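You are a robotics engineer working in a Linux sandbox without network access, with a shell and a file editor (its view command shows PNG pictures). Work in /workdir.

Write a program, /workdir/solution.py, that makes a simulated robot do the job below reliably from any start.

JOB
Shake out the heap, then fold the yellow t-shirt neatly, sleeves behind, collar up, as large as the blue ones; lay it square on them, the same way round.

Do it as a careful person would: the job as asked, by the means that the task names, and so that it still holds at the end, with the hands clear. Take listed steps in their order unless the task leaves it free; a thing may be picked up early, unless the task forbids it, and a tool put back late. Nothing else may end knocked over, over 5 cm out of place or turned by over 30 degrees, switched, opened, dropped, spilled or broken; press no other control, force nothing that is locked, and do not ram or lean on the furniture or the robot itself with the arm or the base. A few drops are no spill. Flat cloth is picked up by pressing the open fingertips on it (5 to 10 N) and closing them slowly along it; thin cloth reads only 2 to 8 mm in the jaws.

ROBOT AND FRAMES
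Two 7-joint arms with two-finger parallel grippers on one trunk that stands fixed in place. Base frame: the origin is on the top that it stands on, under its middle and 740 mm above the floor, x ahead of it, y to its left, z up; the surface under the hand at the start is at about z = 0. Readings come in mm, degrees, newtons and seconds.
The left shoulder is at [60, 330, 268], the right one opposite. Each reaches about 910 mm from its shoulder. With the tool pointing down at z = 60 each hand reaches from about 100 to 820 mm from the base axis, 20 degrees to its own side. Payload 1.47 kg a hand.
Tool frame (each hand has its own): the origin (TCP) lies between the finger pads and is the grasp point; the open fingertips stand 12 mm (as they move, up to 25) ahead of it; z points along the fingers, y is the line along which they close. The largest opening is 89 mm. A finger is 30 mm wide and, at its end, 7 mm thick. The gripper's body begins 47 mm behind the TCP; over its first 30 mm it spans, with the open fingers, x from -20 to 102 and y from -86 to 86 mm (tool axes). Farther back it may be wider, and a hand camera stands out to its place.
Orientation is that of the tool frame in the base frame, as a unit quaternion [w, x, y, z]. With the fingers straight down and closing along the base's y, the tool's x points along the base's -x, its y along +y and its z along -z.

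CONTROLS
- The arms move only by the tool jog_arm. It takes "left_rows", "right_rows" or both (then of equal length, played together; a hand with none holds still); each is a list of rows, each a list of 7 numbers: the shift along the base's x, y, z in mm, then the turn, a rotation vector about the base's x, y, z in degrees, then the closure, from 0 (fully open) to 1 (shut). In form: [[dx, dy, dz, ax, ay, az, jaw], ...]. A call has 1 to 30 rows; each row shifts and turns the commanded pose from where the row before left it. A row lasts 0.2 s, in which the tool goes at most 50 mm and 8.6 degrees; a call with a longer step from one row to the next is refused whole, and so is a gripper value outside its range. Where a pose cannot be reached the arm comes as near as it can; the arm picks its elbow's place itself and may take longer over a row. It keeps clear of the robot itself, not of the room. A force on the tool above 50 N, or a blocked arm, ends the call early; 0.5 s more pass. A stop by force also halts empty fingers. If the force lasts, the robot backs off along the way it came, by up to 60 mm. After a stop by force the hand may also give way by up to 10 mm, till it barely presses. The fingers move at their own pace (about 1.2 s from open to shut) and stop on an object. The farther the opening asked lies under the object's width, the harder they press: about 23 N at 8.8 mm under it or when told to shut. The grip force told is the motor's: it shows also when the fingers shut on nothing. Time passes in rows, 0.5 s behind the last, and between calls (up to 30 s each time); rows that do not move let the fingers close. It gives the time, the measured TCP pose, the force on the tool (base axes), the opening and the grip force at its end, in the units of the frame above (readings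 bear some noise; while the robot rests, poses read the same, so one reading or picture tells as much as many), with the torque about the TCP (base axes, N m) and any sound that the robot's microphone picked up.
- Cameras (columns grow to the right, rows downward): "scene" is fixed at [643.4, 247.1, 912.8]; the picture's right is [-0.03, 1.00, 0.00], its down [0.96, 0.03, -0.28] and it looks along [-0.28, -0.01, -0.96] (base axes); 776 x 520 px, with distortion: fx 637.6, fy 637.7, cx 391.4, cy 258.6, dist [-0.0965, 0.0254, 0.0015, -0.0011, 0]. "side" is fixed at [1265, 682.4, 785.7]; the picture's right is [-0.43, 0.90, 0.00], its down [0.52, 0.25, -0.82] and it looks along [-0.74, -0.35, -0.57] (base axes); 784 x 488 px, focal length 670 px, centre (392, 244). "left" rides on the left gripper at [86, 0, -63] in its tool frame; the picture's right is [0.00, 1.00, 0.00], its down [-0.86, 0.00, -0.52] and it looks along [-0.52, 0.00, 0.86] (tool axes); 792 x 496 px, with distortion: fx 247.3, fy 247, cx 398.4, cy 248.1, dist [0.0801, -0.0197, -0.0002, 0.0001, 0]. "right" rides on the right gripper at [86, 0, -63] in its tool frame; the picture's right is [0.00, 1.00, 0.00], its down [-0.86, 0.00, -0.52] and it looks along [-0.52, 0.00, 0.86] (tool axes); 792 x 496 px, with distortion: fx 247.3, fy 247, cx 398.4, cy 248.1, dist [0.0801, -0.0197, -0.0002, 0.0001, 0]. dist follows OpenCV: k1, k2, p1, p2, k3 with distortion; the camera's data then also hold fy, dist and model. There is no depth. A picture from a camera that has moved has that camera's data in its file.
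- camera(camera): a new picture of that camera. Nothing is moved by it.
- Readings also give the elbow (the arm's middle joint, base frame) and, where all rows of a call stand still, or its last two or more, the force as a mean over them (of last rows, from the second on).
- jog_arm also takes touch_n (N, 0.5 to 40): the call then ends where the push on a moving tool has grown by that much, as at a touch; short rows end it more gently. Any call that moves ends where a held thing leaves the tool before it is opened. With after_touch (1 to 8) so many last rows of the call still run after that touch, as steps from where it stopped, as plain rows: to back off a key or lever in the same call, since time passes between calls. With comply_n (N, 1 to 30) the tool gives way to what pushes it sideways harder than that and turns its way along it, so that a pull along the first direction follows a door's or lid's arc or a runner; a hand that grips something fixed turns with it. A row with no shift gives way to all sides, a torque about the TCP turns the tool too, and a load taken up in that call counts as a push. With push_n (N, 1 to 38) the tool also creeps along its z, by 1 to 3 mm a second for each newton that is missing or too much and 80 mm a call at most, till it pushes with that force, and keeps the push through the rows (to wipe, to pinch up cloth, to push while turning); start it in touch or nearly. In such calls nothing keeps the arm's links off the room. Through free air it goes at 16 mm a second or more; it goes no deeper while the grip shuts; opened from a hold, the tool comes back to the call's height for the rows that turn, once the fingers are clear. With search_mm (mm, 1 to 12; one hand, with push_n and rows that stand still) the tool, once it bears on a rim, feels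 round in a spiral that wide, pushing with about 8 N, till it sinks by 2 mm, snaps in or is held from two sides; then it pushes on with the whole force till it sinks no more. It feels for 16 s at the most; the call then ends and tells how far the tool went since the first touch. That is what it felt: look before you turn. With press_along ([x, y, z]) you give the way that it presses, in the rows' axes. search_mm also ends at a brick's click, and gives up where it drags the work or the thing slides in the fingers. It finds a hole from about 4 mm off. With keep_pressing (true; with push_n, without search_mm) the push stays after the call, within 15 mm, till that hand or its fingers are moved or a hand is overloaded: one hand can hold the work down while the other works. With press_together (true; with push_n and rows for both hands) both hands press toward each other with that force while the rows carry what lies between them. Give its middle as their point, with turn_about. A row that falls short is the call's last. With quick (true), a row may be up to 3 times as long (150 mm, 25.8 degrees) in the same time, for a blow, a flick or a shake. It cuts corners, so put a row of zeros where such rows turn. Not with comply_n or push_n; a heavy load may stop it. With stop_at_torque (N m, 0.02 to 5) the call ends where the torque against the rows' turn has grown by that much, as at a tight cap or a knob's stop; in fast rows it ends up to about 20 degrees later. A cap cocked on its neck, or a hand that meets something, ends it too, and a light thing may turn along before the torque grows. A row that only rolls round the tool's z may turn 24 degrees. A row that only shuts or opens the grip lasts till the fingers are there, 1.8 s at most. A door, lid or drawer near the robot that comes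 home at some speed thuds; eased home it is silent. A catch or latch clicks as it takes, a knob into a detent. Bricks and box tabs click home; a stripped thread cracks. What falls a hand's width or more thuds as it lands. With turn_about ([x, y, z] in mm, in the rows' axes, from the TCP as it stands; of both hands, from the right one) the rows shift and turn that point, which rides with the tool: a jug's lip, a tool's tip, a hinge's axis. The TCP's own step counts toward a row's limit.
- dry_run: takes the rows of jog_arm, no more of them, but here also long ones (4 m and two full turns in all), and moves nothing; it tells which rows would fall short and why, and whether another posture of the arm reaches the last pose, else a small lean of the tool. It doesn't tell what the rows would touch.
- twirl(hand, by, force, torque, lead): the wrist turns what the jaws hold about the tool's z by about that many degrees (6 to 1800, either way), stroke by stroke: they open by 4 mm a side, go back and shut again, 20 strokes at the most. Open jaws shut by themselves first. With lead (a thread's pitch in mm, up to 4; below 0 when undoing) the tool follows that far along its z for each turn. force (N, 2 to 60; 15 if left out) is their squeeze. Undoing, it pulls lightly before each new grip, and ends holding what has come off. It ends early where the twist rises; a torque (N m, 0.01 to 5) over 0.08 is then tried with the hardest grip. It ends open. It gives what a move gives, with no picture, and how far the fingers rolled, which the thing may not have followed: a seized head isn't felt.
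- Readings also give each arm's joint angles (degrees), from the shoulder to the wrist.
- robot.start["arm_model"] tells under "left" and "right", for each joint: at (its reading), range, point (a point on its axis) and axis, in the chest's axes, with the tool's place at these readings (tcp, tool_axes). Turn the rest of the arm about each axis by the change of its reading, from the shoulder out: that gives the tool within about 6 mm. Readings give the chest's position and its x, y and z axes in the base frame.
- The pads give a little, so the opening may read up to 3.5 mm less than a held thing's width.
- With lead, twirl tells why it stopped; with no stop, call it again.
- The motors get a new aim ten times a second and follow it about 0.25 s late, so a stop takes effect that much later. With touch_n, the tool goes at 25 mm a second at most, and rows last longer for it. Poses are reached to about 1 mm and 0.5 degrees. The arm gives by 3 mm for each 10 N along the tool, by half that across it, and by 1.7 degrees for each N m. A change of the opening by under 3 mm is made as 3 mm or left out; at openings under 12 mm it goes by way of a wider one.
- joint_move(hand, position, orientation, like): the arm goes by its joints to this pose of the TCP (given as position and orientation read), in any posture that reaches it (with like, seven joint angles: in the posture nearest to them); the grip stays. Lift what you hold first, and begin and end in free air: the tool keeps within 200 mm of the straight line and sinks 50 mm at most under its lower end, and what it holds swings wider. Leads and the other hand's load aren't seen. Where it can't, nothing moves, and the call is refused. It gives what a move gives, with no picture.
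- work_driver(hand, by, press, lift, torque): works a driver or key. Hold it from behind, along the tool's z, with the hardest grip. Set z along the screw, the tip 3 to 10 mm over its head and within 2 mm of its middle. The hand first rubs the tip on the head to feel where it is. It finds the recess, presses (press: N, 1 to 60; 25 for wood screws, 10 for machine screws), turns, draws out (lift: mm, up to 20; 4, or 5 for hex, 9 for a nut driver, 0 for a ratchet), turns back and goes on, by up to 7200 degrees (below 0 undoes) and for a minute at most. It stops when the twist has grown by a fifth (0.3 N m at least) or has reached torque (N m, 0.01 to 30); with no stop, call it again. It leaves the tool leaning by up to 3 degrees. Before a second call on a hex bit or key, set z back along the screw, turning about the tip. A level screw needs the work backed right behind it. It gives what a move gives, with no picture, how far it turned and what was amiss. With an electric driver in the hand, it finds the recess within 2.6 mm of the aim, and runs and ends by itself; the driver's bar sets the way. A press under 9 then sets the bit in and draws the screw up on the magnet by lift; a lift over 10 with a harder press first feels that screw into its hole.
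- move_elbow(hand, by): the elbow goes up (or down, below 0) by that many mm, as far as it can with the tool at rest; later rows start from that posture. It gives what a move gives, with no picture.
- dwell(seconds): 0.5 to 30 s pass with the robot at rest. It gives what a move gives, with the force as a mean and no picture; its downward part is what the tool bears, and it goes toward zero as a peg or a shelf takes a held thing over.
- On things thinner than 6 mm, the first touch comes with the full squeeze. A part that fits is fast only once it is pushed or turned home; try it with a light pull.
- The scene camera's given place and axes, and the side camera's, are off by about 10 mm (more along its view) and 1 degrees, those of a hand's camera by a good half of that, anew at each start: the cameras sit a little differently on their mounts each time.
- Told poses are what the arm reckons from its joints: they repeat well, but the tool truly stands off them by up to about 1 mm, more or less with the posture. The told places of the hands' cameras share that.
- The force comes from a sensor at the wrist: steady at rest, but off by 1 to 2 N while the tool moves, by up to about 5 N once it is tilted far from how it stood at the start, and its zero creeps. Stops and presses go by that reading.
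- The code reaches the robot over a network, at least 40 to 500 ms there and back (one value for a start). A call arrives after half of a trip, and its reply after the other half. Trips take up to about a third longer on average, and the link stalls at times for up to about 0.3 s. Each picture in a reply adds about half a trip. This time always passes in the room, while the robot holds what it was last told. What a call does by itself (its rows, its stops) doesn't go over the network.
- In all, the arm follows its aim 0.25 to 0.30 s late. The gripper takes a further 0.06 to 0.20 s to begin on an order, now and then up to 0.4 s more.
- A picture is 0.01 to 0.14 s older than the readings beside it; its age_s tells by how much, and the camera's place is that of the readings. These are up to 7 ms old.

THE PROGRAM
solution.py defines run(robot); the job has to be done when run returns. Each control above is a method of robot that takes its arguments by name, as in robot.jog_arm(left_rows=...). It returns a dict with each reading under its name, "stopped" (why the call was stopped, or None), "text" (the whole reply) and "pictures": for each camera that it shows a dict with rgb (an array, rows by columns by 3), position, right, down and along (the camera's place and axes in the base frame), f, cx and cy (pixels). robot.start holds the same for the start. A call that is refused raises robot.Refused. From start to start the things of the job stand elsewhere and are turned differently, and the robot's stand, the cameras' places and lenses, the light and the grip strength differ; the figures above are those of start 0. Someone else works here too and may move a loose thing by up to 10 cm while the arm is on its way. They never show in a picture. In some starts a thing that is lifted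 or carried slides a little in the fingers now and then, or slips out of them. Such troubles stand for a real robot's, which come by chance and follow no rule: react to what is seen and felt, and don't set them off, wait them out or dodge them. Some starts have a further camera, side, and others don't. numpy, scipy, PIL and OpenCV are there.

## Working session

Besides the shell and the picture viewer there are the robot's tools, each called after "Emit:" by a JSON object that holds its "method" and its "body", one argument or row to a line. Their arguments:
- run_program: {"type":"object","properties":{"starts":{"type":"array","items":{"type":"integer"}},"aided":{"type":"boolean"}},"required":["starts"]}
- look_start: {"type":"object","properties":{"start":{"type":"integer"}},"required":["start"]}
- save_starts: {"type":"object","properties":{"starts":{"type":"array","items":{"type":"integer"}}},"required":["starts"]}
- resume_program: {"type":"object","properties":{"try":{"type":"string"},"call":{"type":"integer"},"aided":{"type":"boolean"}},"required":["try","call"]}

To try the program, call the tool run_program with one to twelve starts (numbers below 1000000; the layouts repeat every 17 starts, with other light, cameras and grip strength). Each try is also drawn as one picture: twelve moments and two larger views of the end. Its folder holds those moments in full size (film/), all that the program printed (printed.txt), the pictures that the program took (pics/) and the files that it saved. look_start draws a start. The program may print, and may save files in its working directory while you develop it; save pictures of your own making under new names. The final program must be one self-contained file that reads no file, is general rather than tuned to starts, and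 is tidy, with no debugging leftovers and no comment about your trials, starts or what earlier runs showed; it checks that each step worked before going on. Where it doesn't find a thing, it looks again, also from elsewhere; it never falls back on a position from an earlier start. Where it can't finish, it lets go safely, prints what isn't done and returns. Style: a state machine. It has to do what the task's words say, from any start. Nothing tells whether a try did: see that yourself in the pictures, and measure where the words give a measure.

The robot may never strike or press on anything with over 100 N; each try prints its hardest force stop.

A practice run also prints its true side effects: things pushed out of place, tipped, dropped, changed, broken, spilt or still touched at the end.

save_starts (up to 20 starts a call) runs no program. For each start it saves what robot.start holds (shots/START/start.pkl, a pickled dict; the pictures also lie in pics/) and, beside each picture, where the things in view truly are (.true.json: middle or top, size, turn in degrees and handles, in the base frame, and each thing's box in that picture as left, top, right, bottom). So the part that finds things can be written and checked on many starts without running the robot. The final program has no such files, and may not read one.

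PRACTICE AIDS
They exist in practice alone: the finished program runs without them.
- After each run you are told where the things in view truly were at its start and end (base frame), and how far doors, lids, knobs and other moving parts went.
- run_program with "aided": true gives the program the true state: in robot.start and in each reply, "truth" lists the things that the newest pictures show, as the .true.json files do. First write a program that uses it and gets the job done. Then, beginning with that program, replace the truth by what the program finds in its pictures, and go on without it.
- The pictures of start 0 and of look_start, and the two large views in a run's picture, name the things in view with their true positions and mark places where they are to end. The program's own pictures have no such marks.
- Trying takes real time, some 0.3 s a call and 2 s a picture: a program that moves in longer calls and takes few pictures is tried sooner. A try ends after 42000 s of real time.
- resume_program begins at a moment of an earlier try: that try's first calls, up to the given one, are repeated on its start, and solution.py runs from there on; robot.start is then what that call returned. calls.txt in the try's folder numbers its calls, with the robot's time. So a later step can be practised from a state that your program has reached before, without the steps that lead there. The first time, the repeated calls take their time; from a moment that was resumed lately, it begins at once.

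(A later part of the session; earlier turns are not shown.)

```bash
cd /workdir; cat src/f_plans.py | sed -n 1,270p
```

```text
# ---------------------------------------------------------------- planning the folds

BULGE = 20.0            # the last fold and the way to the pile make the shirt this much wider
SINGLY = 6.0            # a side's fold comes out this much wider where one hand makes it
CREASE_ROLL = 38.0      # the length of cloth that the last fold takes up
STROKE = 28.0           # how far the fingers stroke on after letting go
# The arc of a fold: the shares of the way, of the height and of the hand's turn, and how far the fingers lean back.
FOLD_ARC = ((0.1, 0.48, 0.05, 0), (0.25, 0.9, 0.22, 5), (0.5, 1, 0.6, 14), (0.75, 0.87, 0.9, 20), (0.9, 0.43, 1, 24))


def leaning_key(place, yaw, back, base, loose, roam=(0, 0, 0, 0)):
    """A key with the fingers leaning along back. Far from the arm's foot the reach decides the lean instead."""
    forced = easy_lean(place - base)
    return Key(place, yaw, np.add(loose, (forced, forced, 0)), back * max(1 - forced / 30, 0), roam)


def closing_keys(place, yaw, ahead, base, swing=15, stroke=STROKE):
    """Set the cloth down with the fingers leaning back, stroke on ahead and leave."""
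    beyond = place + stroke * ahead
    return [leaning_key(place, yaw, -24 * ahead, base, (26, 26, swing)), Key(beyond + 2 * UP, yaw),
            leaning_key(beyond + HOVER * UP, yaw, -12 * ahead, base, (35, 35, swing + 10))]


def fold_keys(grip, yaw, base, stroke, target, highest, pull):
    """Carry an edge over to the target, turning it as its mirror image turns and pulling it along the crease.
    The arc is as low as lets the cloth peel off the table without dragging."""
    way = target - grip.held
    height, crease = min(0.8 * max(norm(way[:2]) / 2, 28), highest), bearing(way) + 90
    twist, ahead = wrap(2 * (crease - bearing(grip.outward) - 90)), heading(2 * crease - bearing(grip.outward))
    arc = [leaning_key(grip.held + share * way + rise * height * UP + min(5 * share, 1) * pull, yaw + turned * twist,
                       -lean * ahead, base, (12 + lean + 0.12 * rise * height, 28, 15 + abs(twist) / 6))
           for share, rise, turned, lean in FOLD_ARC]
    return arc + closing_keys(target + pull / 2, yaw + twist, ahead, base, 15 + abs(twist) / 9, stroke)


def side_profile(outline, frame, side):
    """Places up the shirt, and how far out its edge lies at each."""
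    ups = np.arange(14, 432, 8.0)
    return ups, np.array([outline.extent(frame.at((0, up)), side * frame.side) for up in ups])


def hem_line(outline, frame, outs):
    """How far up the frame the hem lies, at these distances from the middle."""
    return 100 - np.median([outline.extent(frame.at((out, 100)), -frame.up) for out in outs])


class Folder:
    """Plans the folds from the shirt's outline."""

    def __init__(self, handler, size):
        self.handler, self.size, self.width = handler, size, size[0] - BULGE

    def plan(self, targets):
        """The course that takes one grip or two to their targets, or None.
        Where the arms are cramped, the jaws may turn farther and stroke less."""
        for licence, (_, grips) in itertools.product((0, 25), self.handler.hands_for(list(targets))):
            course = self.handler.plan(grips, lambda hand, yaw: fold_keys(
                grips[hand], yaw, self.handler.bases[hand], STROKE - 0.6 * licence, *targets[grips[hand]]), licence)
            if course:
                return course
        return None

    def side(self, outline, frame, side, line, second):
        """Courses that fold a side in along a line: by its hem and its sleeve, at once if both hands can reach,
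        or else by where it still sticks out most. A single hand may take the edge a little farther up or down."""
        def reach(up):
            return outline.extent(frame.at((0, up)), side * frame.side)

        def target(up, depth, height, inward=0.0):
            edge = frame.at((side * reach(up), up))
            grip = Grip(edge + (self.handler.room.ground(edge) + 3) * UP, side * frame.side, depth)
            if reach(up) < line + 10 or self.handler.footing(grip.middle, 30) < 18:
                return {}
            held = side * frame.local(grip.held)[0]
            return {grip: (frame.at((side * min(2 * (line - inward) - held, held - 10), up)) + height * UP, 100, 0 * UP)}

        def singly(up, depth, height):
            for shift in (0, -30, 30, -55, 55, 80):
                targets = target(up + shift, depth, height, SINGLY * (up == hem))
                course = self.plan(targets) if targets else None
                if course:
                    course.makeshift += abs(shift) / 6
                    return course
            raise NoWay("the arms cannot fold the side in where the shirt lies")

        ups, outs = side_profile(outline, frame, side)
        hem = hem_line(outline, frame, side * (line - np.array([15, 30]))) + 16
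        sleeve, worst = (outs - 500 * (np.abs(ups - SLEEVE_TIP[1] - 5) > 55)).argmax(), (outs - ups / 20).argmax()
        edges = [edge for edge in ((hem, 9, 11), (ups[sleeve], 12, 11 + 12 * second)) if reach(edge[0]) > line + 28]
        edges = edges or [(ups[worst] + 4, np.clip((outs[worst] - line) / 2.2, 8, 11), 13)]
        both = {**target(*edges[0]), **target(*edges[1])} if len(edges) == 2 else {}
        course = self.plan(both) if len(both) == 2 else None
        return [course] if course else [singly(*edge) for edge in edges]

    def half(self, outline, frame):
        """The course that brings the shoulders over onto the hem, and where the folded shirt will lie."""
        (ups, right), (_, left) = (side_profile(outline, frame, side) for side in (1, -1))
        slope, offset = np.polyfit(ups[2:-3], (right - left)[2:-3] / 2, 1)
        frame = Frame(frame.at((offset, 0)), frame.angle - np.degrees(slope))
        hem = hem_line(outline, frame, (-80, -40, 0, 40, 80))
        top = 200 + np.mean([outline.extent(frame.at((side * NECK_SIDE[0], 200)), frame.up) for side in (1, -1)])
        crease = (hem + top - CREASE_ROLL) / 2
        targets = {}
        for side in (1, -1):
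            outward = heading(frame.angle - 45 * side)
            grip = Grip(outline.tip(frame.at((side * self.size[0] / 2, top - 25)), outward) + 6 * UP, outward, 13)
            out, up = frame.local(grip.held)
            targets[grip] = frame.at((out, 2 * crease - up)) + 22 * UP, 68, 10 * side * frame.side
        course = self.plan(targets)
        if course is None:
            raise NoWay("the arms cannot fold the shirt in half where it lies")
        return course, Box(frame.at((0, crease - self.size[1] / 2 + 18)), frame.angle + 180, self.size)

    def cost(self, frames):
        """Roughly how hard the three folds are for shirts that lie flat in these frames."""
        def paths(held, targets):
            return [frames.at([a, np.add(a, b) / 2, b]) + [[0, 0, 5], [0, 0, 60], [0, 0, 15]] for a, b in zip(held, targets)]

        def both(a, b):
            return np.minimum(self.handler.pair_cost(a, b), self.handler.pair_cost(b, a))

        cost = both(*paths([(85, 425), (-85, 425)], [(85, 20), (-85, 20)]))
        for side in (1, -1):
            pair = paths([(side * 150, 16), (side * 235, 345)], [(side * 30, 16), (side * -55, 345)])
            singly = sum(np.minimum(*(reach.path_cost(path) for reach in self.handler.reach.values())) for path in pair)
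            cost = cost + np.minimum(both(*pair), singly + HANDLING)
        return cost


# ---------------------------------------------------------------- planning the way of the folded shirt to the pile

DRAW_UP_TO = 300.0
DRAG = 25.0             # the folded shirt is drawn this far along the pile after it is set down, to straighten it
SHOULDER_DEPTH = 22.0   # the hem may show from under the shoulders, so the jaws must reach well in to hold both
GYRATION = 86.0         # how far from its middle the friction under the folded shirt acts
SPREAD = 4.0            # each of two hands pulls this far outward to keep the edge between them taut


def line_angle(left, right):
    """How far the line from the right hand to the left one is turned from that of the shoulders."""
    return wrap(bearing(left - right) - 90)


Gate = collections.namedtuple("Gate", "hand middle way")


def gateway(feet, start, goal):
    """The gate between the pole and an arm's foot that a way leads through, and its direction there; or None."""
    for hand, foot in feet.items():
        across = unit(np.cross(UP, foot))
        before, after = across @ start, across @ goal
        if before * after < 0 and -10 < (start + (goal - start) * before / (before - after)) @ unit(foot) < norm(foot) + 150:
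            return Gate(hand, foot / 2, across * np.sign(after))
    return None


def trailed(packet, held, target):
    """Where a folded shirt comes to lie that is drawn straight to a target by one point: it follows like a trailer."""
    lever, way = at_height(held - packet.origin, 0), at_height(target - held, 0)
    askew = np.radians(wrap(bearing(way) - bearing(lever)))
    turn = askew - 2 * np.arctan(np.tan(askew / 2) * np.exp(-norm(way) * norm(lever) / (GYRATION ** 2 + lever @ lever)))
    return Box(target - spin(turn * UP) @ lever, packet.angle + np.degrees(turn), packet.size)


Move = collections.namedtuple("Move", "course goal lifted")


class Carrier:
    """The hands draw the folded shirt onto the pile by an edge. Where they cannot, they lift it by its shoulders
    and lay it down, crease first, on the pile or short of it, from where it can be drawn on."""
    LANDINGS = ((0, 0), (0, 0), (40, 0), (80, 0), (120, 25), (120, -25), (250, 0))      # how short, how much turned

    def __init__(self, handler, size):
        self.handler, self.room, self.size = handler, handler.room, size

    def misfit(self, packet):
        """How far the worst edge of the folded shirt lies from the pile's."""
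        corners = self.room.pile.local(packet.corners())
        return max(np.abs(corners.max(0) - self.size / 2).max(), np.abs(corners.min(0) + self.size / 2).max())

    def cost(self, packets):
        """Roughly how hard it is to lift folded shirts that lie so, with the hands the right way round for the pile."""
        pile, costs = self.room.pile, []
        for side in (1, -1):
            left, right = (packets.at([(out, 100), (out, -50), (out, -95)]) + np.outer([10, 190, 280], UP)
                           for out in (85 * side, -85 * side))
            crossed = np.maximum(abs(line_angle(side * pile.side, 0 * UP)) - 80, 0) / 15
            costs.append(self.handler.pair_cost(left, right) + crossed ** 2)
        return np.minimum(*costs) + norm(packets.origin - pile.origin) / 400

    def grip(self, edge, outward, depth):
        """A grip of the folded shirt's edge; None where the fingers would meet a flank of the pile."""
        outside = self.room.pile.outside(edge - np.outer([-10, depth, 2 * depth + 10], outward))
        on_pile = outside[-1] < -18
        if on_pile or outside.min() > 26:
            return Grip(edge + (10 + self.room.pile.height if on_pile else 5) * UP, outward, depth, 25, not on_pile)
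        return None

    def edge_grips(self, outline, packet):
        """Grips along the upper edge."""
        edges = [packet.at((out, outline.extent(packet.at((out, 0)), packet.up)))
                 for out in np.linspace(-1, 1, 9) * min(packet.size[0] / 2 - 32, 75)]
        return list(filter(None, (self.grip(edge, packet.up, 15) for edge in edges)))

    def shoulder_holds(self, outline, packet):
        """Ways for the hands to take the two corners at the collar."""
        ways = {side: heading(packet.angle - 45 * side) for side in (1, -1)}
        corners = [self.grip(outline.tip(packet.at(packet.size / 2 * (side, 1)), way), way, SHOULDER_DEPTH) for side, way in ways.items()]
        holds = self.handler.hands_for(corners) if all(corners) else []
        return [grips for cost, grips in holds if cost < holds[0][0] + 12 and self.handler.plan(grips, lambda hand, yaw: [])]

    def plan(self, outline, packet):
        """The next move toward the pile."""
        pile, misfit, draw = self.room.pile, self.misfit(packet), self.draw(outline, packet)
        if draw and self.misfit(draw.goal) < 0.3 * misfit + 12 and misfit < DRAW_UP_TO:
            return draw
        for (short, turn), grips in itertools.product(self.LANDINGS, self.shoulder_holds(outline, packet)):
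            goal = Box(pile.origin + short * heading(pile.angle + turn / 2), pile.angle + turn, packet.size)
            if self.misfit(goal) < max(misfit - 20, 20) and self.has_room(goal):
                course = self.handler.plan(grips, functools.partial(self.lift_keys, grips, packet, goal))
                if course and (not short or self.draw(drawn(goal.corners()), goal)):
                    return Move(course, goal, True)
        if draw:
            return draw
        raise NoWay("the arms cannot bring the folded shirt to the pile from there")

    def has_room(self, packets):
        edges = np.r_[CORNERS, (CORNERS + np.roll(CORNERS, 1, 0)) / 2] * packets.size / 2
        return self.handler.free(packets.at(edges), 30, 500).min() > -12

    def lift_keys(self, grips, packet, goal, hand, yaw):
        """Lift till the shirt hangs, set its crease down just beyond the goal's far edge and draw it down into place.
        It passes a gate edge on; the arm that has to reach round the pole follows, and keeps its wrist near the gate."""
        grip, base, ground = grips[hand], self.handler.bases[hand], self.room.ground
        local, line = packet.local(grip.held), line_angle(grips["left"].held, grips["right"].held)
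        hang, turn = packet.size[1] / 2 + local[1], wrap(line + goal.angle - packet.angle) - line
        low, far, near = ground(packet.origin), ground(goal.at((0, -80))), ground(goal.at(local))
        top, gate = hang + max(low, far) + 25, gateway(self.handler.bases, packet.origin, goal.at((0, 60)))

        def key(frame, turned, back, z, roam=(0, 0, 0, 0)):
            place = frame.at(local + [SPREAD * np.sign(local[0]), -back]) + z * UP
            beyond = at_height(place - gate.middle, 0) if gate and gate.hand != hand and frame is goal else 0 * UP
            return Key(place, yaw + turned, np.array([15, 28, 25]) + np.array([0.2, 0.14, 0.1]) * z + easy_lean(place - base) * np.array([1, 1, 0]),
                       unit(beyond) * min(0.15 * norm(beyond), 45), roam)

        keys = [key(packet, 0, 0.2 * hang, 0.35 * hang + low), key(packet, 0, 0.7 * hang, 0.9 * hang + low, (20, 20, 0, 6)),
                key(packet, 0, 0.9 * hang, top, (50, 50, 0, 15))]
        for step in (-130, 0) if gate else ():
            turned = line_angle(gate.way if gate.hand == "left" else -gate.way, 0 * UP) - line
            keys.append(key(Frame(gate.middle + step * gate.way, packet.angle + turned), turned, local[1], top + 30, (90, 90, 40, 35)))
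        keys += [key(goal, turn, local[1], top + 30, (40, 40, 20, 20))] if gate else []
        keys += [key(goal, turn, hang + DRAG, top, (12, 12, 8, 4)), key(goal, turn, hang + DRAG, 0.88 * hang + far, (8, 8, 0, 0)),
                 key(goal, turn, 0.55 * hang + DRAG, 0.45 * hang + max(far, near), (8, 8, 0, 0)), key(goal, turn, 10 + DRAG, near + 34)]
        ahead = heading(bearing(grip.outward) + turn)
        return keys + closing_keys(key(goal, turn, -4, near + 18).position, yaw + turn, ahead, base, 35, 0.8 * grip.opening)

    def draw(self, outline, packet):
        """The move that best draws the shirt toward the pile; or None."""
        rated = []
        for cost, grips, start, goal in self.draws(outline, packet):
            end = goal.facing(goal.angle + packet.angle - start.angle)
            if self.misfit(end) < self.misfit(packet) - 5 and self.has_room(start.toward(goal, np.linspace(0.1, 1, 10))):
                rated.append((cost + (self.misfit(end) / 8) ** 2, grips, start, goal, end))
        for _, grips, start, goal, end in sorted(rated, key=by_cost)[:6]:
            for _, taken in self.handler.hands_for(grips):
                course = self.handler.plan(taken, functools.partial(self.draw_keys, taken, start, goal))
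                if course and course.strain < 6:
                    return Move(course, end, False)
```

```bash
cd /workdir; sed -n 270,526p src/f_plans.py
```

```text
                    return Move(course, end, False)
        return None

    def draws(self, outline, packet):
        """Ways to draw the shirt by two points of an edge or, a short way, by one:
        their cost, the grips, and the shirt with that edge up before and after."""
        pile = self.room.pile
        for quarter in (0, 90, 180, 270):
            start, goal = (box.facing(box.angle + quarter) for box in (packet, Box(pile.origin, pile.angle, self.size)))
            grips = self.edge_grips(outline, start)
            goal = Box(goal.at((0, np.clip((goal.size - start.size)[1] / 2, 0, 10))), goal.angle, start.size)
            if len(grips) > 1 and self.can_steer(start, goal, grips[0], grips[-1]):
                yield 0, [grips[0], grips[-1]], start, goal
            for grip in grips:
                target = goal.at(start.local(grip.held))
                for _ in range(3):
                    target = target + 0.8 * (goal.origin - trailed(start, grip.held, target).origin)
                way = at_height(target - grip.held, 0)
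                if norm(way) < 280 and min(unit(way) @ start.up, unit(way) @ unit(grip.held - start.origin)) > 0.6:
                    cost = 3 + norm(way) / 20 + (start.local(grip.held)[0] / 40) ** 2 + 3 * (quarter == 0)
                    yield cost, [grip], start, trailed(start, grip.held, target)

    @staticmethod
    def can_steer(start, goal, *grips):
        """Whether both grips pull, and neither would have to push, on the arc from start to goal."""
        stage = start.toward(goal, np.float64(0.01))
        (aside, ahead), ends = start.local(stage.origin), start.local(np.array([grip.held for grip in grips]))
        moment = GYRATION ** 2 * np.radians(stage.angle - start.angle) + ends[0, 1] * aside
        return np.ptp(ends[:, 0]) > 105 and ends[0, 0] * ahead < moment < ends[1, 0] * ahead and abs(aside) < 0.7 * ahead

    def draw_keys(self, grips, start, goal, hand, yaw):
        """Raise the edge to just over the pile and draw it along: by two hands on an arc, by one straight."""
        grip, base = grips[hand], self.handler.bases[hand]
        local, shares = start.local(grip.held), np.linspace(0, 1, 3 + int(norm(goal.origin - start.origin) / 80))
        stages = start.toward(goal, shares)
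        places = (stages.at([local + [SPREAD * np.sign(local[0]), 0]])[:, 0] if len(grips) == 2
                  else start.at(local) + np.outer(shares, goal.at(local) - start.at(local))) + (self.room.pile.height + 18) * UP
        keys = [leaning_key(place, yaw + angle - start.angle, -20 * heading(angle), base, (25, 28, 25))
                for place, angle in zip(places[:-1], stages.angle)]
        return keys + closing_keys(places[-1], yaw + stages.angle[-1] - start.angle, goal.up, base, 25)


# ---------------------------------------------------------------- planning where and how the shirt is laid out

SLACK, DIAGONAL = 20.0, 40.0    # the hands are so much wider apart than the cloth lies; they hold its corners at this slant
OVERRUN = 35.0                  # the laid cloth ends so far beyond the hands


class Hold:
    """A way to hold the shirt up: how near it brings it to lying flat, how far apart the hands are at most,
    how far and how wide the cloth hangs, where on the laid cloth it is likely to be taken next,
    and how far it is drawn along in laying it down."""

    def __init__(self, worth, span, hang, width, next_grips, trail=None):
        self.worth, self.span, self.hang, self.width, self.next_grips = worth, span, hang, width, next_grips
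        self.trail = trail or hang + 70


# By the parts in the hands: hem corners (H), sleeve tips (S), shoulders (A).
HOLDS = {"HH": Hold(1.0, 315, 450, 340, [(150, 15), (-150, 15)]),
         "AA": Hold(0.62, 300, 410, 400, [(150, 400), (-150, 400)]),
         "SS": Hold(0.55, 460, 380, 400, [(120, 370), (-120, 370)]),
         "AS": Hold(0.55, 380, 400, 400, [(140, 390), (-140, 390)]),
         "HS": Hold(0.5, 460, 380, 440, [(170, 60), (100, 340)]),
         "AH": Hold(0.42, 450, 380, 440, [(170, 60), (100, 340)])}
ONE_HAND = Hold(0.25, 0, 520, 220, [(0, 40), (0, 480)])
# Only the hem is laid out, wherever there is room, for the hands to swap its corners.
SWAP = Hold(0.93, 315, 450, 340, HOLDS["HH"].next_grips, trail=210)


class Laying:
    """A way to lay out the hanging cloth by drawing it along: the spot, the side of it (1, -1) at which
    the left hand ends, and the share of the cloth's length that it is lifted by. May stand for many spots."""
    SHARES = np.array([1, 0.7, 0.35, 0.08, 0])

    def __init__(self, room, hold, spot, side, lift):
        self.room, self.hold, self.spot, self.side, self.lift = room, hold, spot, side, lift

    def end(self, hand):
        return self.side if hand == "left" else -self.side

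    def footprint(self):
        """Points on which the cloth should come to lie."""
        hold = self.hold
        return self.spot.at(ring(0 * UP, 0.6)[:, :2] * (hold.width + 100 * (hold.span > 0), hold.trail) + (0, hold.trail / 2 - 30))

    def path(self, hand, span):
        """A hand's places from the top down."""
        outs = self.end(hand) * (span + SLACK * (self.SHARES > 0)) / 2 * (span > 0)
        places = self.spot.at(np.c_[outs, OVERRUN + np.minimum(self.SHARES * (self.hold.hang + 70), self.hold.trail)])
        heights = np.maximum(self.SHARES * self.lift * self.hold.hang, self.room.ground(places)) + 8 + 4 * (self.SHARES > 0)
        return places + heights[..., None] * UP

    def keys(self, bases, grips, span, hand, yaw):
        """Rise in three keys, move apart, come down the path, stroke on and leave.
        The jaws turn square to the hanging cloth, and then to the slant at which a corner is laid down."""
        grip, base, path = grips[hand], bases[hand], self.path(hand, span)
        middle, top = np.mean([grip.held for grip in grips.values()], 0), self.path(hand, 0)[0]
        if len(grips) == 2:
            line = line_angle(grips["left"].held, grips["right"].held)
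            turn, slant = line_angle(self.side * self.spot.side, 0 * UP) - line, DIAGONAL * self.end(hand)
            square = turn + wrap(2 * (line - yaw - 90)) / 2
        else:
            turn, slant = wrap(bearing(path[-1] - base) - bearing(grip.held - base)), 0
            square = turn + wrap(2 * (self.spot.angle - yaw - 90 - turn)) / 2
        out = unit(grip.held - middle) * np.clip(norm(grip.held - middle) - 4, 0, span / 2)
        gate, swing = gateway(bases, middle, top), 0 if self.hold in (HOLDS["HH"], SWAP) else 35
        centres = middle + np.outer([0.1, 0.55, 1], top - middle)
        if gate:
            centres[:2] = middle, gate.middle
        keys = [Key(at_height(centre + spin(np.radians(share * turn) * UP) @ out, height * top[2]), yaw + share * square,
                    (85 * height, 40 * height + 35, 45 + swing), roam=roam)
                for centre, share, height, roam in zip(centres, (0.1, 0.55, 1), (0.3, 0.8, 1),
                                                       ((30, 30, 30, 10), (110, 110, 60, 35), (25, 25, 10, 15)))]
        keys.append(Key(path[0], yaw + square))
        keys += [Key(place, yaw + square + (1 - share) * slant, (roll, pitch + easy_lean(path[-1] - base) / 2, 20 + 35 * share + swing))
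                 for place, share, roll, pitch in zip(path[1:], self.SHARES[1:], (75, 55, 35), (60, 55, 40))]
        return keys + closing_keys(path[-1], yaw + square + slant, heading(self.spot.angle + 180 + slant), base, 15 + swing)


TRUNK = pattern({1: 108, -1: 108})      # the part of the shirt that stays where it is when the sides are folded in


class Spots:
    """Places all over the table for laying the shirt out. The grips end near a spot's origin, the cloth trails up."""

    def __init__(self, handler, folder, carrier):
        self.handler, self.folder, self.carrier, room, size = handler, folder, carrier, handler.room, carrier.size
        u, v, angle = np.meshgrid(np.arange(room.end - TABLE_LENGTH, room.end, 30.0),
                                  np.arange(room.wall - TABLE_DEPTH, room.wall, 30.0), np.arange(0, 360, 12.0))
        frames = Frame(u.reshape(-1, 1) * room.axes[0] + v.reshape(-1, 1) * room.axes[1], angle.ravel())
        usable = handler.free(frames.at([(0, 20), (0, 150), (0, 260)]), 0, 500).min(1) > 30
        self.frames = frames = frames[usable]
        outline = pattern()[::3]
        beyond = np.maximum(np.abs(outline[:, 0]) - 135, 0)
        gaps = handler.free(frames.at(outline), 0.7 * beyond, beyond)
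        cramped = (np.maximum(25 - gaps, 0) / 14) ** 2 + (np.maximum(25 - handler.free(frames.at(outline)), 0) / 50) ** 2
        roomy = (cramped.max(1) < 40) & (handler.free(frames.at(TRUNK[::3])).min(1) > 0)
        frames = frames[roomy]
        folded = Box(frames.at((0, size[1] / 2 - 10)), frames.angle + 180, size)
        costs = np.full(u.size, 250.0)
        costs[np.flatnonzero(usable)[roomy]] = cramped.max(1)[roomy] + folder.cost(frames) + carrier.cost(folded)
        nearby = ndi.uniform_filter(np.minimum(costs, costs.min() + 65).reshape(u.shape), 3, mode=["nearest", "nearest", "wrap"])
        self.folding = (0.6 * costs + 0.4 * nearby.ravel())[usable]   # how hard the rest of the job is from each spot
        self.holding = {hold: self.holding_after(hold) for hold in (*HOLDS.values(), ONE_HAND)}
        self.home, self.again, self.proven = self.frames[self.folding.argmin()], {}, np.zeros(len(self.folding))
        self.weigh(0)
        for _ in range(12):
            self.bears_out(self.home)

    def holding_after(self, hold):
        """How hard it is to take the cloth next, after this hold: with the left hand at the first grip, and at the second."""
        places = self.frames.at(hold.next_grips) + 8 * UP
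        shaky = (np.maximum(45 - self.handler.footing(places), 0) ** 2).sum(1) / (40 if hold is HOLDS["HH"] else 200)
        return np.minimum([self.handler.pair_cost(places[:, [k]], places[:, [1 - k]]) + shaky for k in (0, 1)], 60)

    def nearness(self, frame, reach=60.0):
        apart = norm(self.frames.origin - frame.origin) ** 2 + (4 * wrap(self.frames.angle - frame.angle)) ** 2
        return np.exp(-apart / reach ** 2)

    def bears_out(self, frame):
        """Whether a spot is what it is taken for: one that counts as fit for folding is rehearsed, if none near has been."""
        nearest = self.nearness(frame).argmax()
        try:
            if self.proven[nearest] < 0.5 and self.folding[nearest] < self.again[1][nearest]:
                self.rehearse(frame)
        except NoWay:
            return False
        return True

    def shun(self, frame):
        self.proven *= 1 - self.nearness(frame, 80)
        self.weigh(25 * self.nearness(frame, 80))

    def rehearse(self, frame):
        """Plan the folds and the way to the pile in full for a shirt that lies flat in this frame.
        The spots round it count as easier or harder from then on."""
        folds, courses, line = {}, [], self.folder.width / 2
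        try:
            if self.handler.free(frame.at(TRUNK)).min() < -15:
                raise NoWay("the shirt does not lie on the bare table")
            for side in (1, -1):
                courses += self.folder.side(drawn(frame.at(pattern(folds))), frame, side, line, bool(folds))
                folds[side] = line
            course, packet = self.folder.half(drawn(frame.at(pattern(folds))), frame)
            courses.append(course)
            while self.carrier.misfit(packet) > 10:
                if len(courses) > 8:
                    raise NoWay("the way to the pile is too long from there")
                move = self.carrier.plan(drawn(packet.corners()), packet)
                courses, packet = courses + [move.course], move.goal
        except NoWay:
            self.shun(frame)
            raise
        self.proven += self.nearness(frame)
        self.weigh((sum(max(course.strain - 3, 0) + course.makeshift + 4 for course in courses) - 26) * self.nearness(frame))

    def weigh(self, extra):
        """Add to the cost of folding at each spot. Then reckon the best spot anew, and the cost of going on from each
        by another laying. The side at which the left hand must end for the back to come up stays the same
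        from one laying to the next, unless the hem is laid so that the hands can swap corners."""
        hem, hands = HOLDS["HH"], dict.fromkeys(HANDS)
        self.folding = self.folding + extra
        last = {side: self.layings(hands, hem, {side: self.folding})[0] for side in (1, -1)}
        least, best = min(last.values(), key=by_cost)
        self.folding, self.home, left = self.folding - least, best.spot, {side: last[side][0] - least for side in last}

        def again():
            return {face: HANDLING + np.minimum(self.holding[hem][0] + left[face], self.holding[hem][1] + left[-face]) for face in (1, -1)}

        worse = -best.side
        swapping = {side: again()[side * worse] for side in (1, -1)}
        left[worse] = min(left[worse], *(self.layings(hands, hold, swapping)[0][0] for hold in (hem, SWAP)))
        self.again = again()

    def liking(self, hold, sureness, keeping_side):
        """How much is left to do after a laying from this hold, at each spot, by the side at which the left hand ends."""
        holding = self.holding[HOLDS["HH"] if hold is SWAP else hold]
        if hold not in (HOLDS["HH"], SWAP):
            astray = norm(self.frames.at((0, 240)) - self.home.at((0, 240)))
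            return dict.fromkeys((1, -1), 0.7 * holding.min(0) + 0.1 * holding.max(0) + astray / 50)
        flat = 0 if hold is SWAP else 0.7 if sureness == 1 else 0.25
        after = {1: flat * np.minimum(self.folding, self.again[1]) + (1 - flat) * self.again[1], -1: self.again[-1]}
        return {side: sureness * ((after[side * keeping_side] if keeping_side else (after[1] + after[-1]) / 2) - HANDLING)
                + (1 - sureness) * holding.min(0) for side in (1, -1)}

    def layings(self, grips, hold, liking):
        """A few different layings, the best first, with their costs.
        Liking gives more cost for each spot, by the side of it at which the left hand ends."""
        handler, frames, hands = self.handler, self.frames, list(grips)
        footprint = np.stack(np.meshgrid(np.linspace(-0.5, 0.5, 4) * hold.width, np.linspace(0, max(hold.trail - 50, 330), 5)), -1)
        gaps = handler.free(frames.at(footprint.reshape(-1, 2)), 18, 500 if hold is SWAP else 25)
        cramped = (np.maximum(30 - gaps, 0) ** 2).mean(1) / 60
        starts = frames.at([(-hold.span / 2, hold.trail + OVERRUN), (hold.span / 2, hold.trail + OVERRUN)])
        cramped += (np.maximum(60 - handler.room.from_walls(starts), 0) ** 2).sum(1) / 300
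        if len(hands) == 1:     # what slips from a single hand is to fall on the table
            cramped += (np.maximum(130 - handler.room.on_table(starts[:, 0]), 0) / 30) ** 2
        direct = all(grip and not gateway(handler.bases, grip.held, self.home.at((0, 240))) for grip in grips.values())
        options = []
        for side in list(liking)[:len(hands)]:
            base = cramped + liking[side]
            near = np.argsort(base)[:2500]
            for lift, low in ((1, 0), (0.87, 3.5), (0.74, 14)):
                paths = {hand: Laying(handler.room, hold, frames[near], side, lift).path(hand, hold.span)[:, [0, 1, 2, 4]] for hand in hands}
                for hand, path in paths.items() if direct else ():
                    rise = grips[hand].held + np.array([[0.1, 0.1, 0.3], [0.55, 0.55, 0.8]]) * (path[:, :1] - grips[hand].held)
                    paths[hand] = np.concatenate([rise, path], 1)
                hard = handler.pair_cost(paths["left"], paths["right"]) if len(hands) == 2 else handler.reach[hands[0]].path_cost(paths[hands[0]])
                cost = base[near] + low + hard + 60 * (hard > 36)
                options += [(cost[i], Laying(handler.room, hold, frames[near[i]], side, lift)) for i in np.argsort(cost)[:80]]
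        chosen, tried = [], []
        for cost, laying in sorted(options, key=by_cost):
            path = laying.path(hands[0], hold.span)
            if len(chosen) < 5 and all(norm(path - earlier).max() > 70 for earlier in tried):
                tried.append(path)
                chosen.append((cost, laying))
        return chosen
```

```bash
cd /workdir; cat src/g_eyes.py; cat dev/hooks.py; cat dev/aid.py
```

```text
# ---------------------------------------------------------------- finding the things

PILE_HEIGHT, PACKET_HEIGHT = 41.0, 17.0
ROUNDING = np.array([13.0, 21.0])   # its rounded edges make the pile look so much smaller than it is
SKEW = 2.0                          # a blue shirt's sides run this much askew of its middle line
COLLAR_TIPS = 8.0                   # the tips of the collar stand out so far from the folded shirt's edge
OVERHANG = 45.0                     # the folded shirt stands out so far over the pile's edge before it sinks
SEAM_CONTRAST = 0.042               # between what a back shows at the neck and what a front does


def ring(centre, radius):
    """Points on a disc."""
    return at_height(centre, 0) + heading(137.5 * np.arange(60)) * radius * np.sqrt(np.linspace(0, 1, 60))[:, None]


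class Eyes:
    """Finds the shirt and the pile, and looks again from elsewhere where they do not show in full."""

    def __init__(self, handler):
        self.handler, self.room = handler, handler.room
        self.first_sight = None     # the pile and its outline as they were found, and the vantage that they were seen from

    def search(self, colour, least, name):
        """Look over the table, part by part, till a patch of this colour shows. Gives points on it."""
        room = self.room
        views, looks = [self.handler.view(camera) for camera in ("scene", *HANDS)], 0
        for _ in range(10):
            chart = Chart(room.table.origin, 840, views, room, 20, 0, step=4)
            outline = chart.outline(colour, least)
            if outline:
                return outline.points
            cells, unseen = chart.cells[::12, ::12], chart.source[::12, ::12] < 0
            on_table = room.on_table(cells) > 20
            near = norm(cells[on_table][:, None] - cells[on_table]) < 280
            part = near[(near @ ((unseen[on_table] + 0.1) * 0.1 ** looks)).argmax()]
            looks = looks + part
            views = self.handler.survey(cells[on_table][part])[:2] + views[:7]
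        raise Unfinished(f"{name} cannot be found")

    def yellow(self, centre, half, views, height, overhang=0.0):
        """The outline of the yellow cloth in the views, or None. Cloth that overlaps the pile lies higher."""
        outline = Chart(centre, half, views, self.room, height).outline(yellowness, 6000)
        if outline and (self.room.pile.outside(outline.points) < -15).sum() > 12:
            outline = Chart(centre, half, views, self.room, height, overhang).outline(yellowness, 6000)
        return outline

    def hidden_rim(self, outline):
        beyond = outline.rim - 12 * outline.inward
        return beyond[outline.grid.hidden(beyond) & (self.handler.free(beyond, 500, 500) > 0)]

    def shirt(self, points, height):
        """The shirt's outline. It is looked for at the points first."""
        earlier = []
        for attempt in range(5):
            views = self.handler.survey(points)
            outline = self.yellow(points.mean(0), 540, views[:2] + earlier + views[2:], height)
            if outline is None:
                points = self.search(yellowness, 5000, "the yellow shirt")
                continue
            hidden, astray = self.hidden_rim(outline), norm(outline.centre - at_height(points.mean(0), 0)) > 140
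            if attempt >= 2 or not (astray or len(hidden) > 4):
                return outline
            points = np.r_[outline.points[::len(outline.points) // 60], hidden[::len(hidden) // 25 + 1]]
            earlier = views[:2] + earlier
        raise Trouble("the yellow shirt does not show from near")

    def packet(self, centre, views=None):
        """The folded shirt's outline in one view from straight above, and the views taken with that one.
        Views that are given are tried first."""
        sights = []
        for _ in range(4):
            views = views or self.overhead(centre)[1]
            outline = self.yellow(centre, 400, views[:1], PACKET_HEIGHT, OVERHANG)
            if outline:
                doubt = len(self.hidden_rim(outline)) / len(outline.rim) * 10 + norm(outline.centre - centre) / 120
                sights.append((doubt, outline, views))
                if doubt < 0.8 + 0.7 * len(sights):
                    break
            centre, views = (outline or self.shirt(ring(centre, 190), PACKET_HEIGHT)).centre, None
        if not sights:
            raise Trouble("the folded shirt does not show from above")
        return min(sights, key=by_cost)[1:]

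    def overhead(self, centre, vantage=None):
        """A vantage as straight above a folded shirt as can be, unless one is given, and the views from there."""
        points = ring(centre, 175) + 30 * UP
        vantage = vantage or self.handler.vantage(points, plumb=True)
        return vantage, self.handler.survey(points, vantage)

    def pile_chart(self, views, centre):
        return Chart(centre, 330, views, self.room, PILE_HEIGHT - 4)

    def find_pile(self):
        """Measure the pile. The dark seam of its neckline tells which way round it lies."""
        centre, sights = self.search(blueness, 12000, "the pile of blue shirts").mean(0), []
        for _ in range(6):
            vantage, views = self.overhead(centre)
            chart = self.pile_chart(views, centre)
            outline = chart.outline(blueness, 12000)
            if outline is None:
                centre = self.search(blueness, 12000, "the pile of blue shirts").mean(0)
                continue
            box = outline.box(views[0].position, PILE_HEIGHT)
            facings = [Box(box.origin, box.angle + SKEW, box.size, box.height).facing(box.angle + turn) for turn in (0, 90, 180, 270)]
            facings = [Box(pile.origin, pile.angle, pile.size + ROUNDING, pile.height) for pile in facings]
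            contrasts = np.array([find_neckline(views, pile, pile.size[1] / 2, PILE_HEIGHT) for pile in facings])
            doubt = (max(0.025 - np.diff(np.sort(contrasts))[-1], 0) * 160
                     + (chart.at(chart.source, outline.rim - 12 * outline.inward) != 0).mean() * 10
                     + max(0.92 - outline.area / box.size.prod(), 0) * 20 + norm(outline.centre - centre) / 60)
            sights.append((doubt, facings[contrasts.argmax()], outline, vantage))
            centre = outline.centre
            if doubt < 0.2 + 0.3 * len(sights):
                break
        if not sights:
            raise Trouble("the pile does not show from near")
        self.first_sight = min(sights, key=by_cost)[1:]
        self.room.pile = self.first_sight[0]

    def follow_pile(self):
        """Look at the pile again from where it was first seen; it has moved as its bare edges have. Gives the views."""
        (first, outline, vantage), pile = self.first_sight, self.room.pile
        views = self.overhead(pile.origin, vantage)[1]
        chart = self.pile_chart(views[:1], pile.origin)
        blue = ndi.binary_opening(chart.merged(blueness) > 0) & chart.near_table
        covered = (chart.merged(yellowness) > 0) | (chart.source < 0)
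        both = ndi.binary_fill_holes(ndi.binary_closing(blue | covered, iterations=3))
        bare = chart.cells[blue & ~ndi.binary_erosion(both) & ~ndi.binary_dilation(covered, iterations=3)][::4]
        if len(bare) > 10:
            whole = chart.outline(blueness, 0.8 * outline.area)
            moved = [Frame(first.at(first.local(outline.centre) - pile.local(whole.centre)), first.angle)] if whole else []
            fit = fit_pattern(outline, pile.local(bare), [first, *moved])
            self.room.pile = Box(pile.at(fit.local(first.origin)), pile.angle + first.angle - fit.angle, pile.size, pile.height)
        return views

    def aim(self, hand, grip, outline):
        """How far the cloth lies off its outline round a grip, as the hand sees it from just above.
        Where the outline does not fit, as on a high heap, the cloth must at least end near the fingers."""
        chart = Chart(grip.middle, 85, [self.handler.view(hand)], self.room, outline.grid.height, outline.grid.overhang, 1.5)
        yellow = np.sign(chart.merged(yellowness, 0))
        near = (chart.source >= 0) & (np.abs(outline.inside(chart.cells)) < 32)
        cells, signs = chart.cells[near][::2], yellow[near][::2]
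        weights = np.exp(-(norm((cells - grip.middle)[:, :2]) / 60) ** 2)
        line = np.arange(-18, 19, 1.5)
        shifts = np.stack(np.meshgrid(line, line, [0.0]), -1).reshape(-1, 3)
        wrong = np.clip(0.5 - signs * outline.inside(cells - shifts[:, None]) / 4, 0, 1) @ weights / (weights.sum() + 1)
        best = (wrong + norm(shifts) / 1500).argmin()
        if wrong[best] < 0.16:
            return shifts[best]
        across = chart.at(yellow, grip.held + np.outer(np.arange(0, 90, 6), grip.outward))
        if across[0] < 0 or across.min() > 0:
            raise Trouble("the shirt does not lie as it was seen")
        return 0 * UP

    def face(self, outline, frame, expected):
        """Look at the open shirt's neck: 1 where its back is up, -1 where the front neckline shows.
        The face that is expected has the benefit of the doubt."""
        nape = 300 + min(outline.extent(frame.at((out, 300)), frame.up) for out in (-20, 0, 20))
        neck, least = ring(frame.at((0, nape - 30)), 90), SEAM_CONTRAST + 0.01 * expected
        for _ in range(3):
            contrast = find_neckline(self.handler.survey(neck)[:2], frame, nape + LENGTH - NAPE[1], 5)
            if contrast and abs(contrast - least) > 0.006:
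                break
        return -1 if contrast > least else 1


# ---------------------------------------------------------------- judging how the shirt lies

class Spread:
    """How well the shirt is spread out, by its outline. Its face is 1 with the back up, -1 with the front up
    and 0 where that cannot be told."""

    def __init__(self, outline, slack):
        self.area, self.frame, self.open, self.flat, self.face = outline.area, None, False, False, 0
        if outline.area < 120000:
            return
        points = pattern()
        guesses = [Frame(outline.centre - 0.52 * LENGTH * heading(angle), angle) for angle in range(0, 360, 30)]
        self.frame = frame = fit_pattern(outline, points, guesses)
        depths, (out, up) = outline.inside(frame.at(points)), np.abs(points).T
        trunk = (out < 120) | ((up > 55) & (up < 245))
        self.open = np.percentile(np.abs(depths[trunk]), 85) < 25
        seen = frame.local(outline.rim)
        self.flaws = [np.abs(depths[trunk]).max() / 17,
                      max(-seen[:, 1].min(), seen[:, 1].max() - LENGTH) / 18,
                      (SLEEVE_TIP[0] - min(seen[:, 0].max(), -seen[:, 0].min())) / 55,
                      -depths[up < 60].min() / 45,
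                      (172000 - outline.area) / 11000]
        self.flat = max(self.flaws) < slack


def packet_box(outline, angle):
    """The rectangle of the folded shirt whose collar is at about this angle, with the collar's tips."""
    box = outline.box().facing(angle)
    return Box(box.at((0, COLLAR_TIPS / 2)), box.angle, box.size + (0, COLLAR_TIPS))


def creased_area(view, outline, packet, height):
    """How much of the folded shirt below its collar is taken up by narrow dark lines."""
    line = np.arange(-160, 160.0)
    cells = packet.at(np.stack(np.meshgrid(line, line), -1)) + height * UP
    dark = cv2.morphologyEx(view.shade(cells, 1.6), cv2.MORPH_BLACKHAT, cv2.getStructuringElement(cv2.MORPH_ELLIPSE, (15, 15)))
    return ((dark > 0.12) & (outline.inside(cells) > 10) & (line[:, None] < packet.size[1] / 2 - 100)).sum()


def packet_flaws(outline, views, packet, size, height):
    """What keeps the folded shirt from being neat and of this size; each is over 1 where it will not do.
    The corners at its shoulders are rounder than those at its crease."""
    missing = -outline.inside(packet.corners()) * ~outline.grid.hidden(packet.corners(-15))
    contrast = find_neckline(views, packet, packet.size[1] / 2 - COLLAR_TIPS, height + 4)
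    return {"size": np.abs(packet.size - size).max() / 22,
            "sticking out": packet.outside(outline.rim).max() / 14,
            "corners": (missing / [23, 23, 48, 48]).max(),
            "creases": creased_area(views[0], outline, packet, height) / 750,
            "collar": 0.72 * SEAM_CONTRAST / max(contrast, 1e-3)}
"""the program with logging and chart pictures"""
import sys; sys.path.insert(0,'/workdir/dev')
import lib,traceback
from lib import *
from aid import Logged,chart_picture
QUIET=False; import os; lib.MOST_HANDLINGS=int(os.environ.get("MOST",40))
R1=lambda v:np.round(np.asarray(v,float)).astype(int).tolist()
def timed(cls,name,show):
    f=getattr(cls,name)
    def g(s,*a,**k):
        t=time.process_time()
        try: r=f(s,*a,**k)
        except Trouble as e: print('  %s FAILED %s %.0fs'%(name.upper(),e,time.process_time()-t),flush=True); raise
        text=show(s,r,*a,**k)
        if text: print('  %s %s %.0fs'%(name.upper(),text,time.process_time()-t),flush=True)
        return r
    setattr(cls,name,g)
def brief(c): return 'strain %.1f cost %.0f '%(c.strain,c.cost)+' '.join('%s%s>%s lean %d'%(h[0],R1(c.poses(1)[h][0]),R1(c.poses(c.count-3)[h][0]),np.degrees(np.arccos(-c.poses(1)[h][1][2,2]))) for h in c.hands)
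timed(Spots,'rehearse',lambda s,r,f:'%s %d folding %.1f'%(R1(f.origin[:2]),f.angle%360,s.folding[s.nearness(f).argmax()]))
timed(Eyes,'aim',lambda s,r,h,*a:'%s %s'%(h,r[:2]))
timed(Handler,'pinch',lambda s,r,c:' '.join('%s w%.1f z%.0f'%(h[0],s.body.width(h),s.body.pose(h)[0][2]) for h in c.hands))
timed(Handler,'stretch',lambda s,r,c,k:'span %.0f'%norm(s.body.pose('left')[0]-s.body.pose('right')[0]))
neck=lib.find_neckline
def spy_neck(views,frame,top,height):
    r=neck(views,frame,top,height); print('  NECK top %.0f contrast %.3f'%(top,r)); return r
lib.find_neckline=spy_neck
timed(Handler,'room_for',lambda s,r,h,w:'%s %s of %s'%(h,R1(r),R1(w)) if abs(w[2])>1 else '')
go_on=Course.go_on
def spy_go_on(c,key,postures):
    at=int(np.argmin(np.abs(c.stages-key))); dq={h[0]:R1(np.degrees(postures[h]-c.postures[h][at])) for h in c.hands}; before=c.strain; r=go_on(c,key,postures)
    if c.strain>5 or max(np.abs(d).max() for d in dq.values())>14:
        print('  GO_ON key %d strain %.1f (planned %.1f) dq'%(key,c.strain,before),dq,{h[0]:R1(np.degrees(postures[h])) for h in c.hands},flush=True)
        if c.strain>10: pickle.dump(c,open('course%d.pkl'%(time.time()%1e5),'wb'))
    return r
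Course.go_on=spy_go_on
class Watch(Job):
    def __init__(s,robot):
        super().__init__(robot); s.k=0; s.robot=robot; s.t0=time.time(); print('room',bearing(s.room.axes[0]).round(),round(s.room.end),round(s.room.wall))
    def report(s,trouble):
        print('  TROUBLE',repr(trouble),flush=True)
        if isinstance(trouble,(ValueError,IndexError)): traceback.print_exc(file=sys.stdout)
    def save(s,tag,lines=(),marks=(),half=330,centre=None):
        c=Chart(s.outline.centre if centre is None else centre,half,[v for v,_ in s.outline.grid.layers],s.room,s.outline.grid.height,s.outline.grid.overhang,half/220); im=chart_picture(c,s.outline,marks); n=len(im)-1
        px=lambda p:(n-c.index(p)[...,::-1]).round().astype('i4')
        for l in lines:
            if len(l)==4: cv2.polylines(im,[px(l)],True,(255,255,0),1)
            else:
                for p in px(l): cv2.circle(im,tuple(map(int,p)),1,(255,255,0),-1)
        s.k+=1; cv2.putText(im,f'{s.k} {tag}',(4,16),0,.55,(255,255,255),2); cv2.imwrite(f'c{s.k:02d}.jpg',im)
        pickle.dump((tag,s.outline.grid.origin,s.outline.grid.step,np.packbits(s.outline.mask),s.outline.mask.shape,getattr(s.robot,'yellow',None),getattr(s.robot,'n',0)),open('seen.pkl','ab'))
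    def cross(s):
        t=getattr(s.robot,'yellow',None)
        if not t or 'own_corners' not in t: return 0
        H1,H2,S1,S2=np.array(t['own_corners']); return np.cross(H1-H2,np.array(t['neck'])-H2)[2]/1000
    def truth(s):
        t=getattr(s.robot,'yellow',None)
        return 'TRUE open %s top %s cross %.0f'%(t.get('lies_open'),t.get('top_z'),s.cross()) if t else ''
    def find_pile(s):
        r=super().find_pile(); p=s.room.pile; print('  PILE',p.origin,round(p.angle,1),p.size,getattr(s.robot,'blue','')); return r
    def plan_ahead(s):
        p=s.spread
        if s.folds is None: print('  SEE %d area %.0f open %d flat %d face %d'%(s.k+1,s.outline.area,p.open,p.flat,p.face),np.array(getattr(p,'flaws',[])),p.frame and (R1(p.frame.origin[:2]),round(p.frame.angle%360)),s.truth(),'clock %.0f'%(time.time()-s.t0),flush=True)
        super().plan_ahead()
    def shake_out(s):
        plan=s.shaker.plan
        def spy(*a):
            t=time.process_time(); r=choice,laying,c=plan(*a); name=([k for k,v in HOLDS.items() if v is choice.hold]+['swap' if choice.hold is SWAP else 'one'])[0]
            print('  HOLD',name,'sure %.2f'%choice.sureness,'straight'*bool(choice.straight),'spot',R1(laying.spot.origin[:2]),round(laying.spot.angle),'side',laying.side,'keep',choice.keeping_side(c.grips),'lift',laying.lift,brief(c),'%.0fs'%(time.process_time()-t),flush=True)
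            s.save(name+' face%d'%s.spread.face,[s.spread.frame.at(pattern())] if s.spread.frame else [],[(h[0],g.middle) for h,g in c.grips.items()]); return r
        s.shaker.plan=spy
        try: return super().shake_out()
        finally: s.shaker.plan=plan
    def take(s,course,*a):
        if s.folds is not None: print('  TAKE',course.count,'keys',brief(course),flush=True)
        super().take(course,*a)
    def next_fold(s):
        before=dict(s.folds); r=super().next_fold(); print('  FOLDS',{k:round(v) for k,v in (s.folds or before).items()},r.name,R1(s.frame.origin[:2]),'%.1f'%(s.frame.angle%360),s.truth())
        for side in before: print('    profile',side,*side_profile(s.outline,s.frame,side)[1][::3].astype(int))
        s.save(r.name,[s.frame.at(pattern(before))]); return r
    def check_packet(s):
        r=super().check_packet(); p=s.room.pile; b=s.packet
        print('  PACKET at',p.local(b.origin),'turn %.1f'%wrap(b.angle-p.angle),'size',b.size,'want',p.size,'misfit %.0f'%s.carrier.misfit(b),{k:round(float(v),2) for k,v in packet_flaws(s.outline,[v for v,_ in s.outline.grid.layers],b,p.size,s.room.ground(b.origin)+PACKET_HEIGHT).items()},'own',b.origin[:2],round(b.angle%360,1),'pile',p.origin[:2],round(p.angle,1),'clock %.0f'%(time.time()-s.t0),flush=True)
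        t=getattr(s.robot,'yellow',None)
        if t: print('    TRUE',{k:t.get(k) for k in('centre','size','yaw','top_z','neck','corners')},getattr(s.robot,'blue',''))
        s.save(r.name,[b.corners(),p.corners()],half=220); return r
def run(robot):
    try: Watch(robot if QUIET else Logged(robot)).run()
    except Exception: traceback.print_exc(file=sys.stdout)
"""logging wrapper round the robot"""
import sys; sys.path.insert(0,'/workdir/dev')
from lib import *
class Logged:
    def __init__(s,robot):
        s.r=robot; s.start=robot.start; s.Refused=robot.Refused; s.t0=s.tl=time.time(); s.n=0; s.f=open('log.pkl','wb'); s.yellow=None; s.blue=''; s.t=0; s.note(robot.start)
        print('clock',time.strftime('%H:%M:%S'))
    def note(s,r):
        for t in r.get('truth') or []:
            if 'yellow' in t['name']: s.yellow=t
        blue=[t for t in r.get('truth') or [] if 'blue' in t['name']]
        if blue: t=max(blue,key=lambda t:t['centre'][2]); s.blue='BLUE %s %s'%(t['centre'],t['yaw']+90)
    def __getattr__(s,name):
        def f(**k):
            t=time.time(); think=t-s.tl
            try: r=getattr(s.r,name)(**k)
            except s.Refused as e: print('REFUSED',name,e,flush=True); s.tl=time.time(); raise
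            if name=='dry_run': print('  DRY',r['text'][:400].replace('\n',' | '),flush=True); s.tl=time.time(); return r
            s.n+=1; s.note(r); s.tl=time.time()
            pickle.dump((name,k,{a:b for a,b in r.items() if a!='pictures'}),s.f); s.f.flush()
            dt=(r.get('time') or s.t)-s.t; s.t+=dt; rows=k.get('left_rows') or k.get('right_rows') or []
            print(s.n,name,k.get('camera') or k.get('hand') or len(rows),'push'*('push_n' in k),'| think %.1f real %.0f/%.0f t %.1f(+%.1f)'%(think,s.tl-t,s.tl-s.t0,s.t,dt),r['stopped'] or '',
              *([f"{h[0]}{np.round(r[h+'_position']).astype(int).tolist()} w{r[h+'_width']:.1f} f{norm(np.array(r[h+'_force'])):.0f}" for h in HANDS] if 'left_position' in r else []),
              *(['dq %.0f'%np.abs(np.array(k['like'])-r[k['hand']+'_joint angles']).max()] if name=='joint_move' else []),flush=True)
            return r
        return f
def true_pile(truth):
    if not any('blue' in t['name'] for t in truth): return Pile([-300,200,0],heading(45),(330,330),41)
    t=max([t for t in truth if 'blue' in t['name']],key=lambda t:t['centre'][2])
    return Pile(t['centre'],heading(t['yaw']+90),t['size'][:2],41)
def chart_picture(chart,outline=None,marks=()):
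    im=np.ascontiguousarray(chart.merged(lambda rgb:rgb,0)[...,::-1]); im=np.clip(im*(110/max(np.median(im[chart.source>=0]),1)),0,255).astype('u1')
    if outline is not None: im[tuple(np.round(chart.index(outline.rim)).astype(int).T[::-1])]=(0,0,255)
    im=np.ascontiguousarray(im.transpose(1,0,2)[::-1,::-1]); n=len(im)-1
    for name,p in marks:
        i=chart.index(p); c=(int(n-i[1]),int(n-i[0])); cv2.circle(im,c,3,(255,0,0),-1); cv2.putText(im,name,(c[0]+4,c[1]-4),0,.45,(255,255,255),1)
    return im
```

```bash
cd /workdir; grep -n "" runs/032_start128/calls.txt | awk '{print}' | cut -c1-110 | sed -n 140,215p; cat /tmp/stub_lab2.py; ls q/done | tail -5; cat /tmp/s3.py
```

```text
140:140 282.6 s jog_arm
141:141 284.8 s jog_arm
142:142 285.1 s camera
143:143 288.6 s jog_arm
144:144 288.9 s camera
145:145 292.0 s jog_arm
146:146 294.7 s joint_move
147:147 297.3 s joint_move
148:148 299.4 s joint_move
149:149 299.7 s camera
150:150 300.1 s camera
151:151 300.6 s camera
152:152 308.3 s joint_move
153:153 312.1 s joint_move
154:154 312.4 s dry_run
155:155 312.7 s camera
156:156 313.5 s camera
157:157 315.5 s jog_arm
158:158 317.6 s jog_arm
159:159 317.8 s camera
160:160 324.1 s jog_arm
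161:161 324.4 s camera
162:162 327.1 s jog_arm
163:163 331.3 s joint_move
164:164 333.1 s joint_move
165:165 335.9 s joint_move
166:166 337.4 s joint_move
167:167 343.7 s joint_move
168:168 344.0 s camera
169:169 344.4 s camera
170:170 344.9 s camera
171:171 347.9 s joint_move
172:172 349.6 s joint_move
173:173 351.6 s joint_move
174:174 353.5 s joint_move
175:175 355.2 s joint_move
176:176 355.5 s camera
177:177 356.1 s camera
178:178 356.5 s camera
179:179 363.8 s joint_move
180:180 365.2 s joint_move
181:181 367.5 s joint_move
182:182 367.9 s dry_run
183:183 368.1 s camera
184:184 368.9 s camera
185:185 371.3 s jog_arm
186:186 373.9 s jog_arm
187:187 374.1 s camera
188:188 381.9 s jog_arm
189:189 383.9 s jog_arm
190:190 387.6 s jog_arm
191:191 387.9 s camera
192:192 390.6 s jog_arm
193:193 394.6 s joint_move
194:194 396.5 s joint_move
195:195 398.1 s joint_move
196:196 400.2 s joint_move
197:197 402.6 s joint_move
198:198 404.4 s joint_move
199:199 404.6 s camera
200:200 405.0 s camera
201:201 405.4 s camera
import sys; sys.path.insert(0,'/workdir/dev')
from lab2 import run
t01.py
t02.py
t03.py
t04.py
t05.py
import sys; sys.path.insert(0,'/workdir/dev')
from spots import *
i=int(sys.argv[1]); h=handler(i); room=h.room; folder,carrier=Folder(h,SIZE),Carrier(h,SIZE)
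for x,y,a in eval(sys.argv[2]):
    frame=Frame([x,y,0],a); folds={}; line=folder.width/2; print((x,y,a),end=' '); t=time.time()
    for side in (1,-1):
        try: cs=folder.side(drawn(frame.at(pattern(folds))), frame, side, line, bool(folds)); print('side',['%s%.0f'%(''.join(k[0] for k in c.hands),c.strain) for c in cs],end=' ')
        except NoWay: print('side',side,'NO',end=' ')
        folds[side]=line
    try: c,packet=folder.half(drawn(frame.at(pattern(folds))),frame); print('half %.0f'%c.strain,end=' ')
    except NoWay: print('half NO',end=' '); packet=Box(frame.at((0,112)),a+180,SIZE)
    try:
        for _ in range(4):
            if carrier.misfit(packet)<10: break
            m=carrier.plan(drawn(packet.corners()),packet); packet=m.goal; print('lift' if m.lifted else 'draw','%.0f'%m.course.strain,'misfit %.0f'%carrier.misfit(packet),end=' ')
    except NoWay: print('carry NO',end=' ')
    print('%.0fs'%(time.time()-t),flush=True)
```

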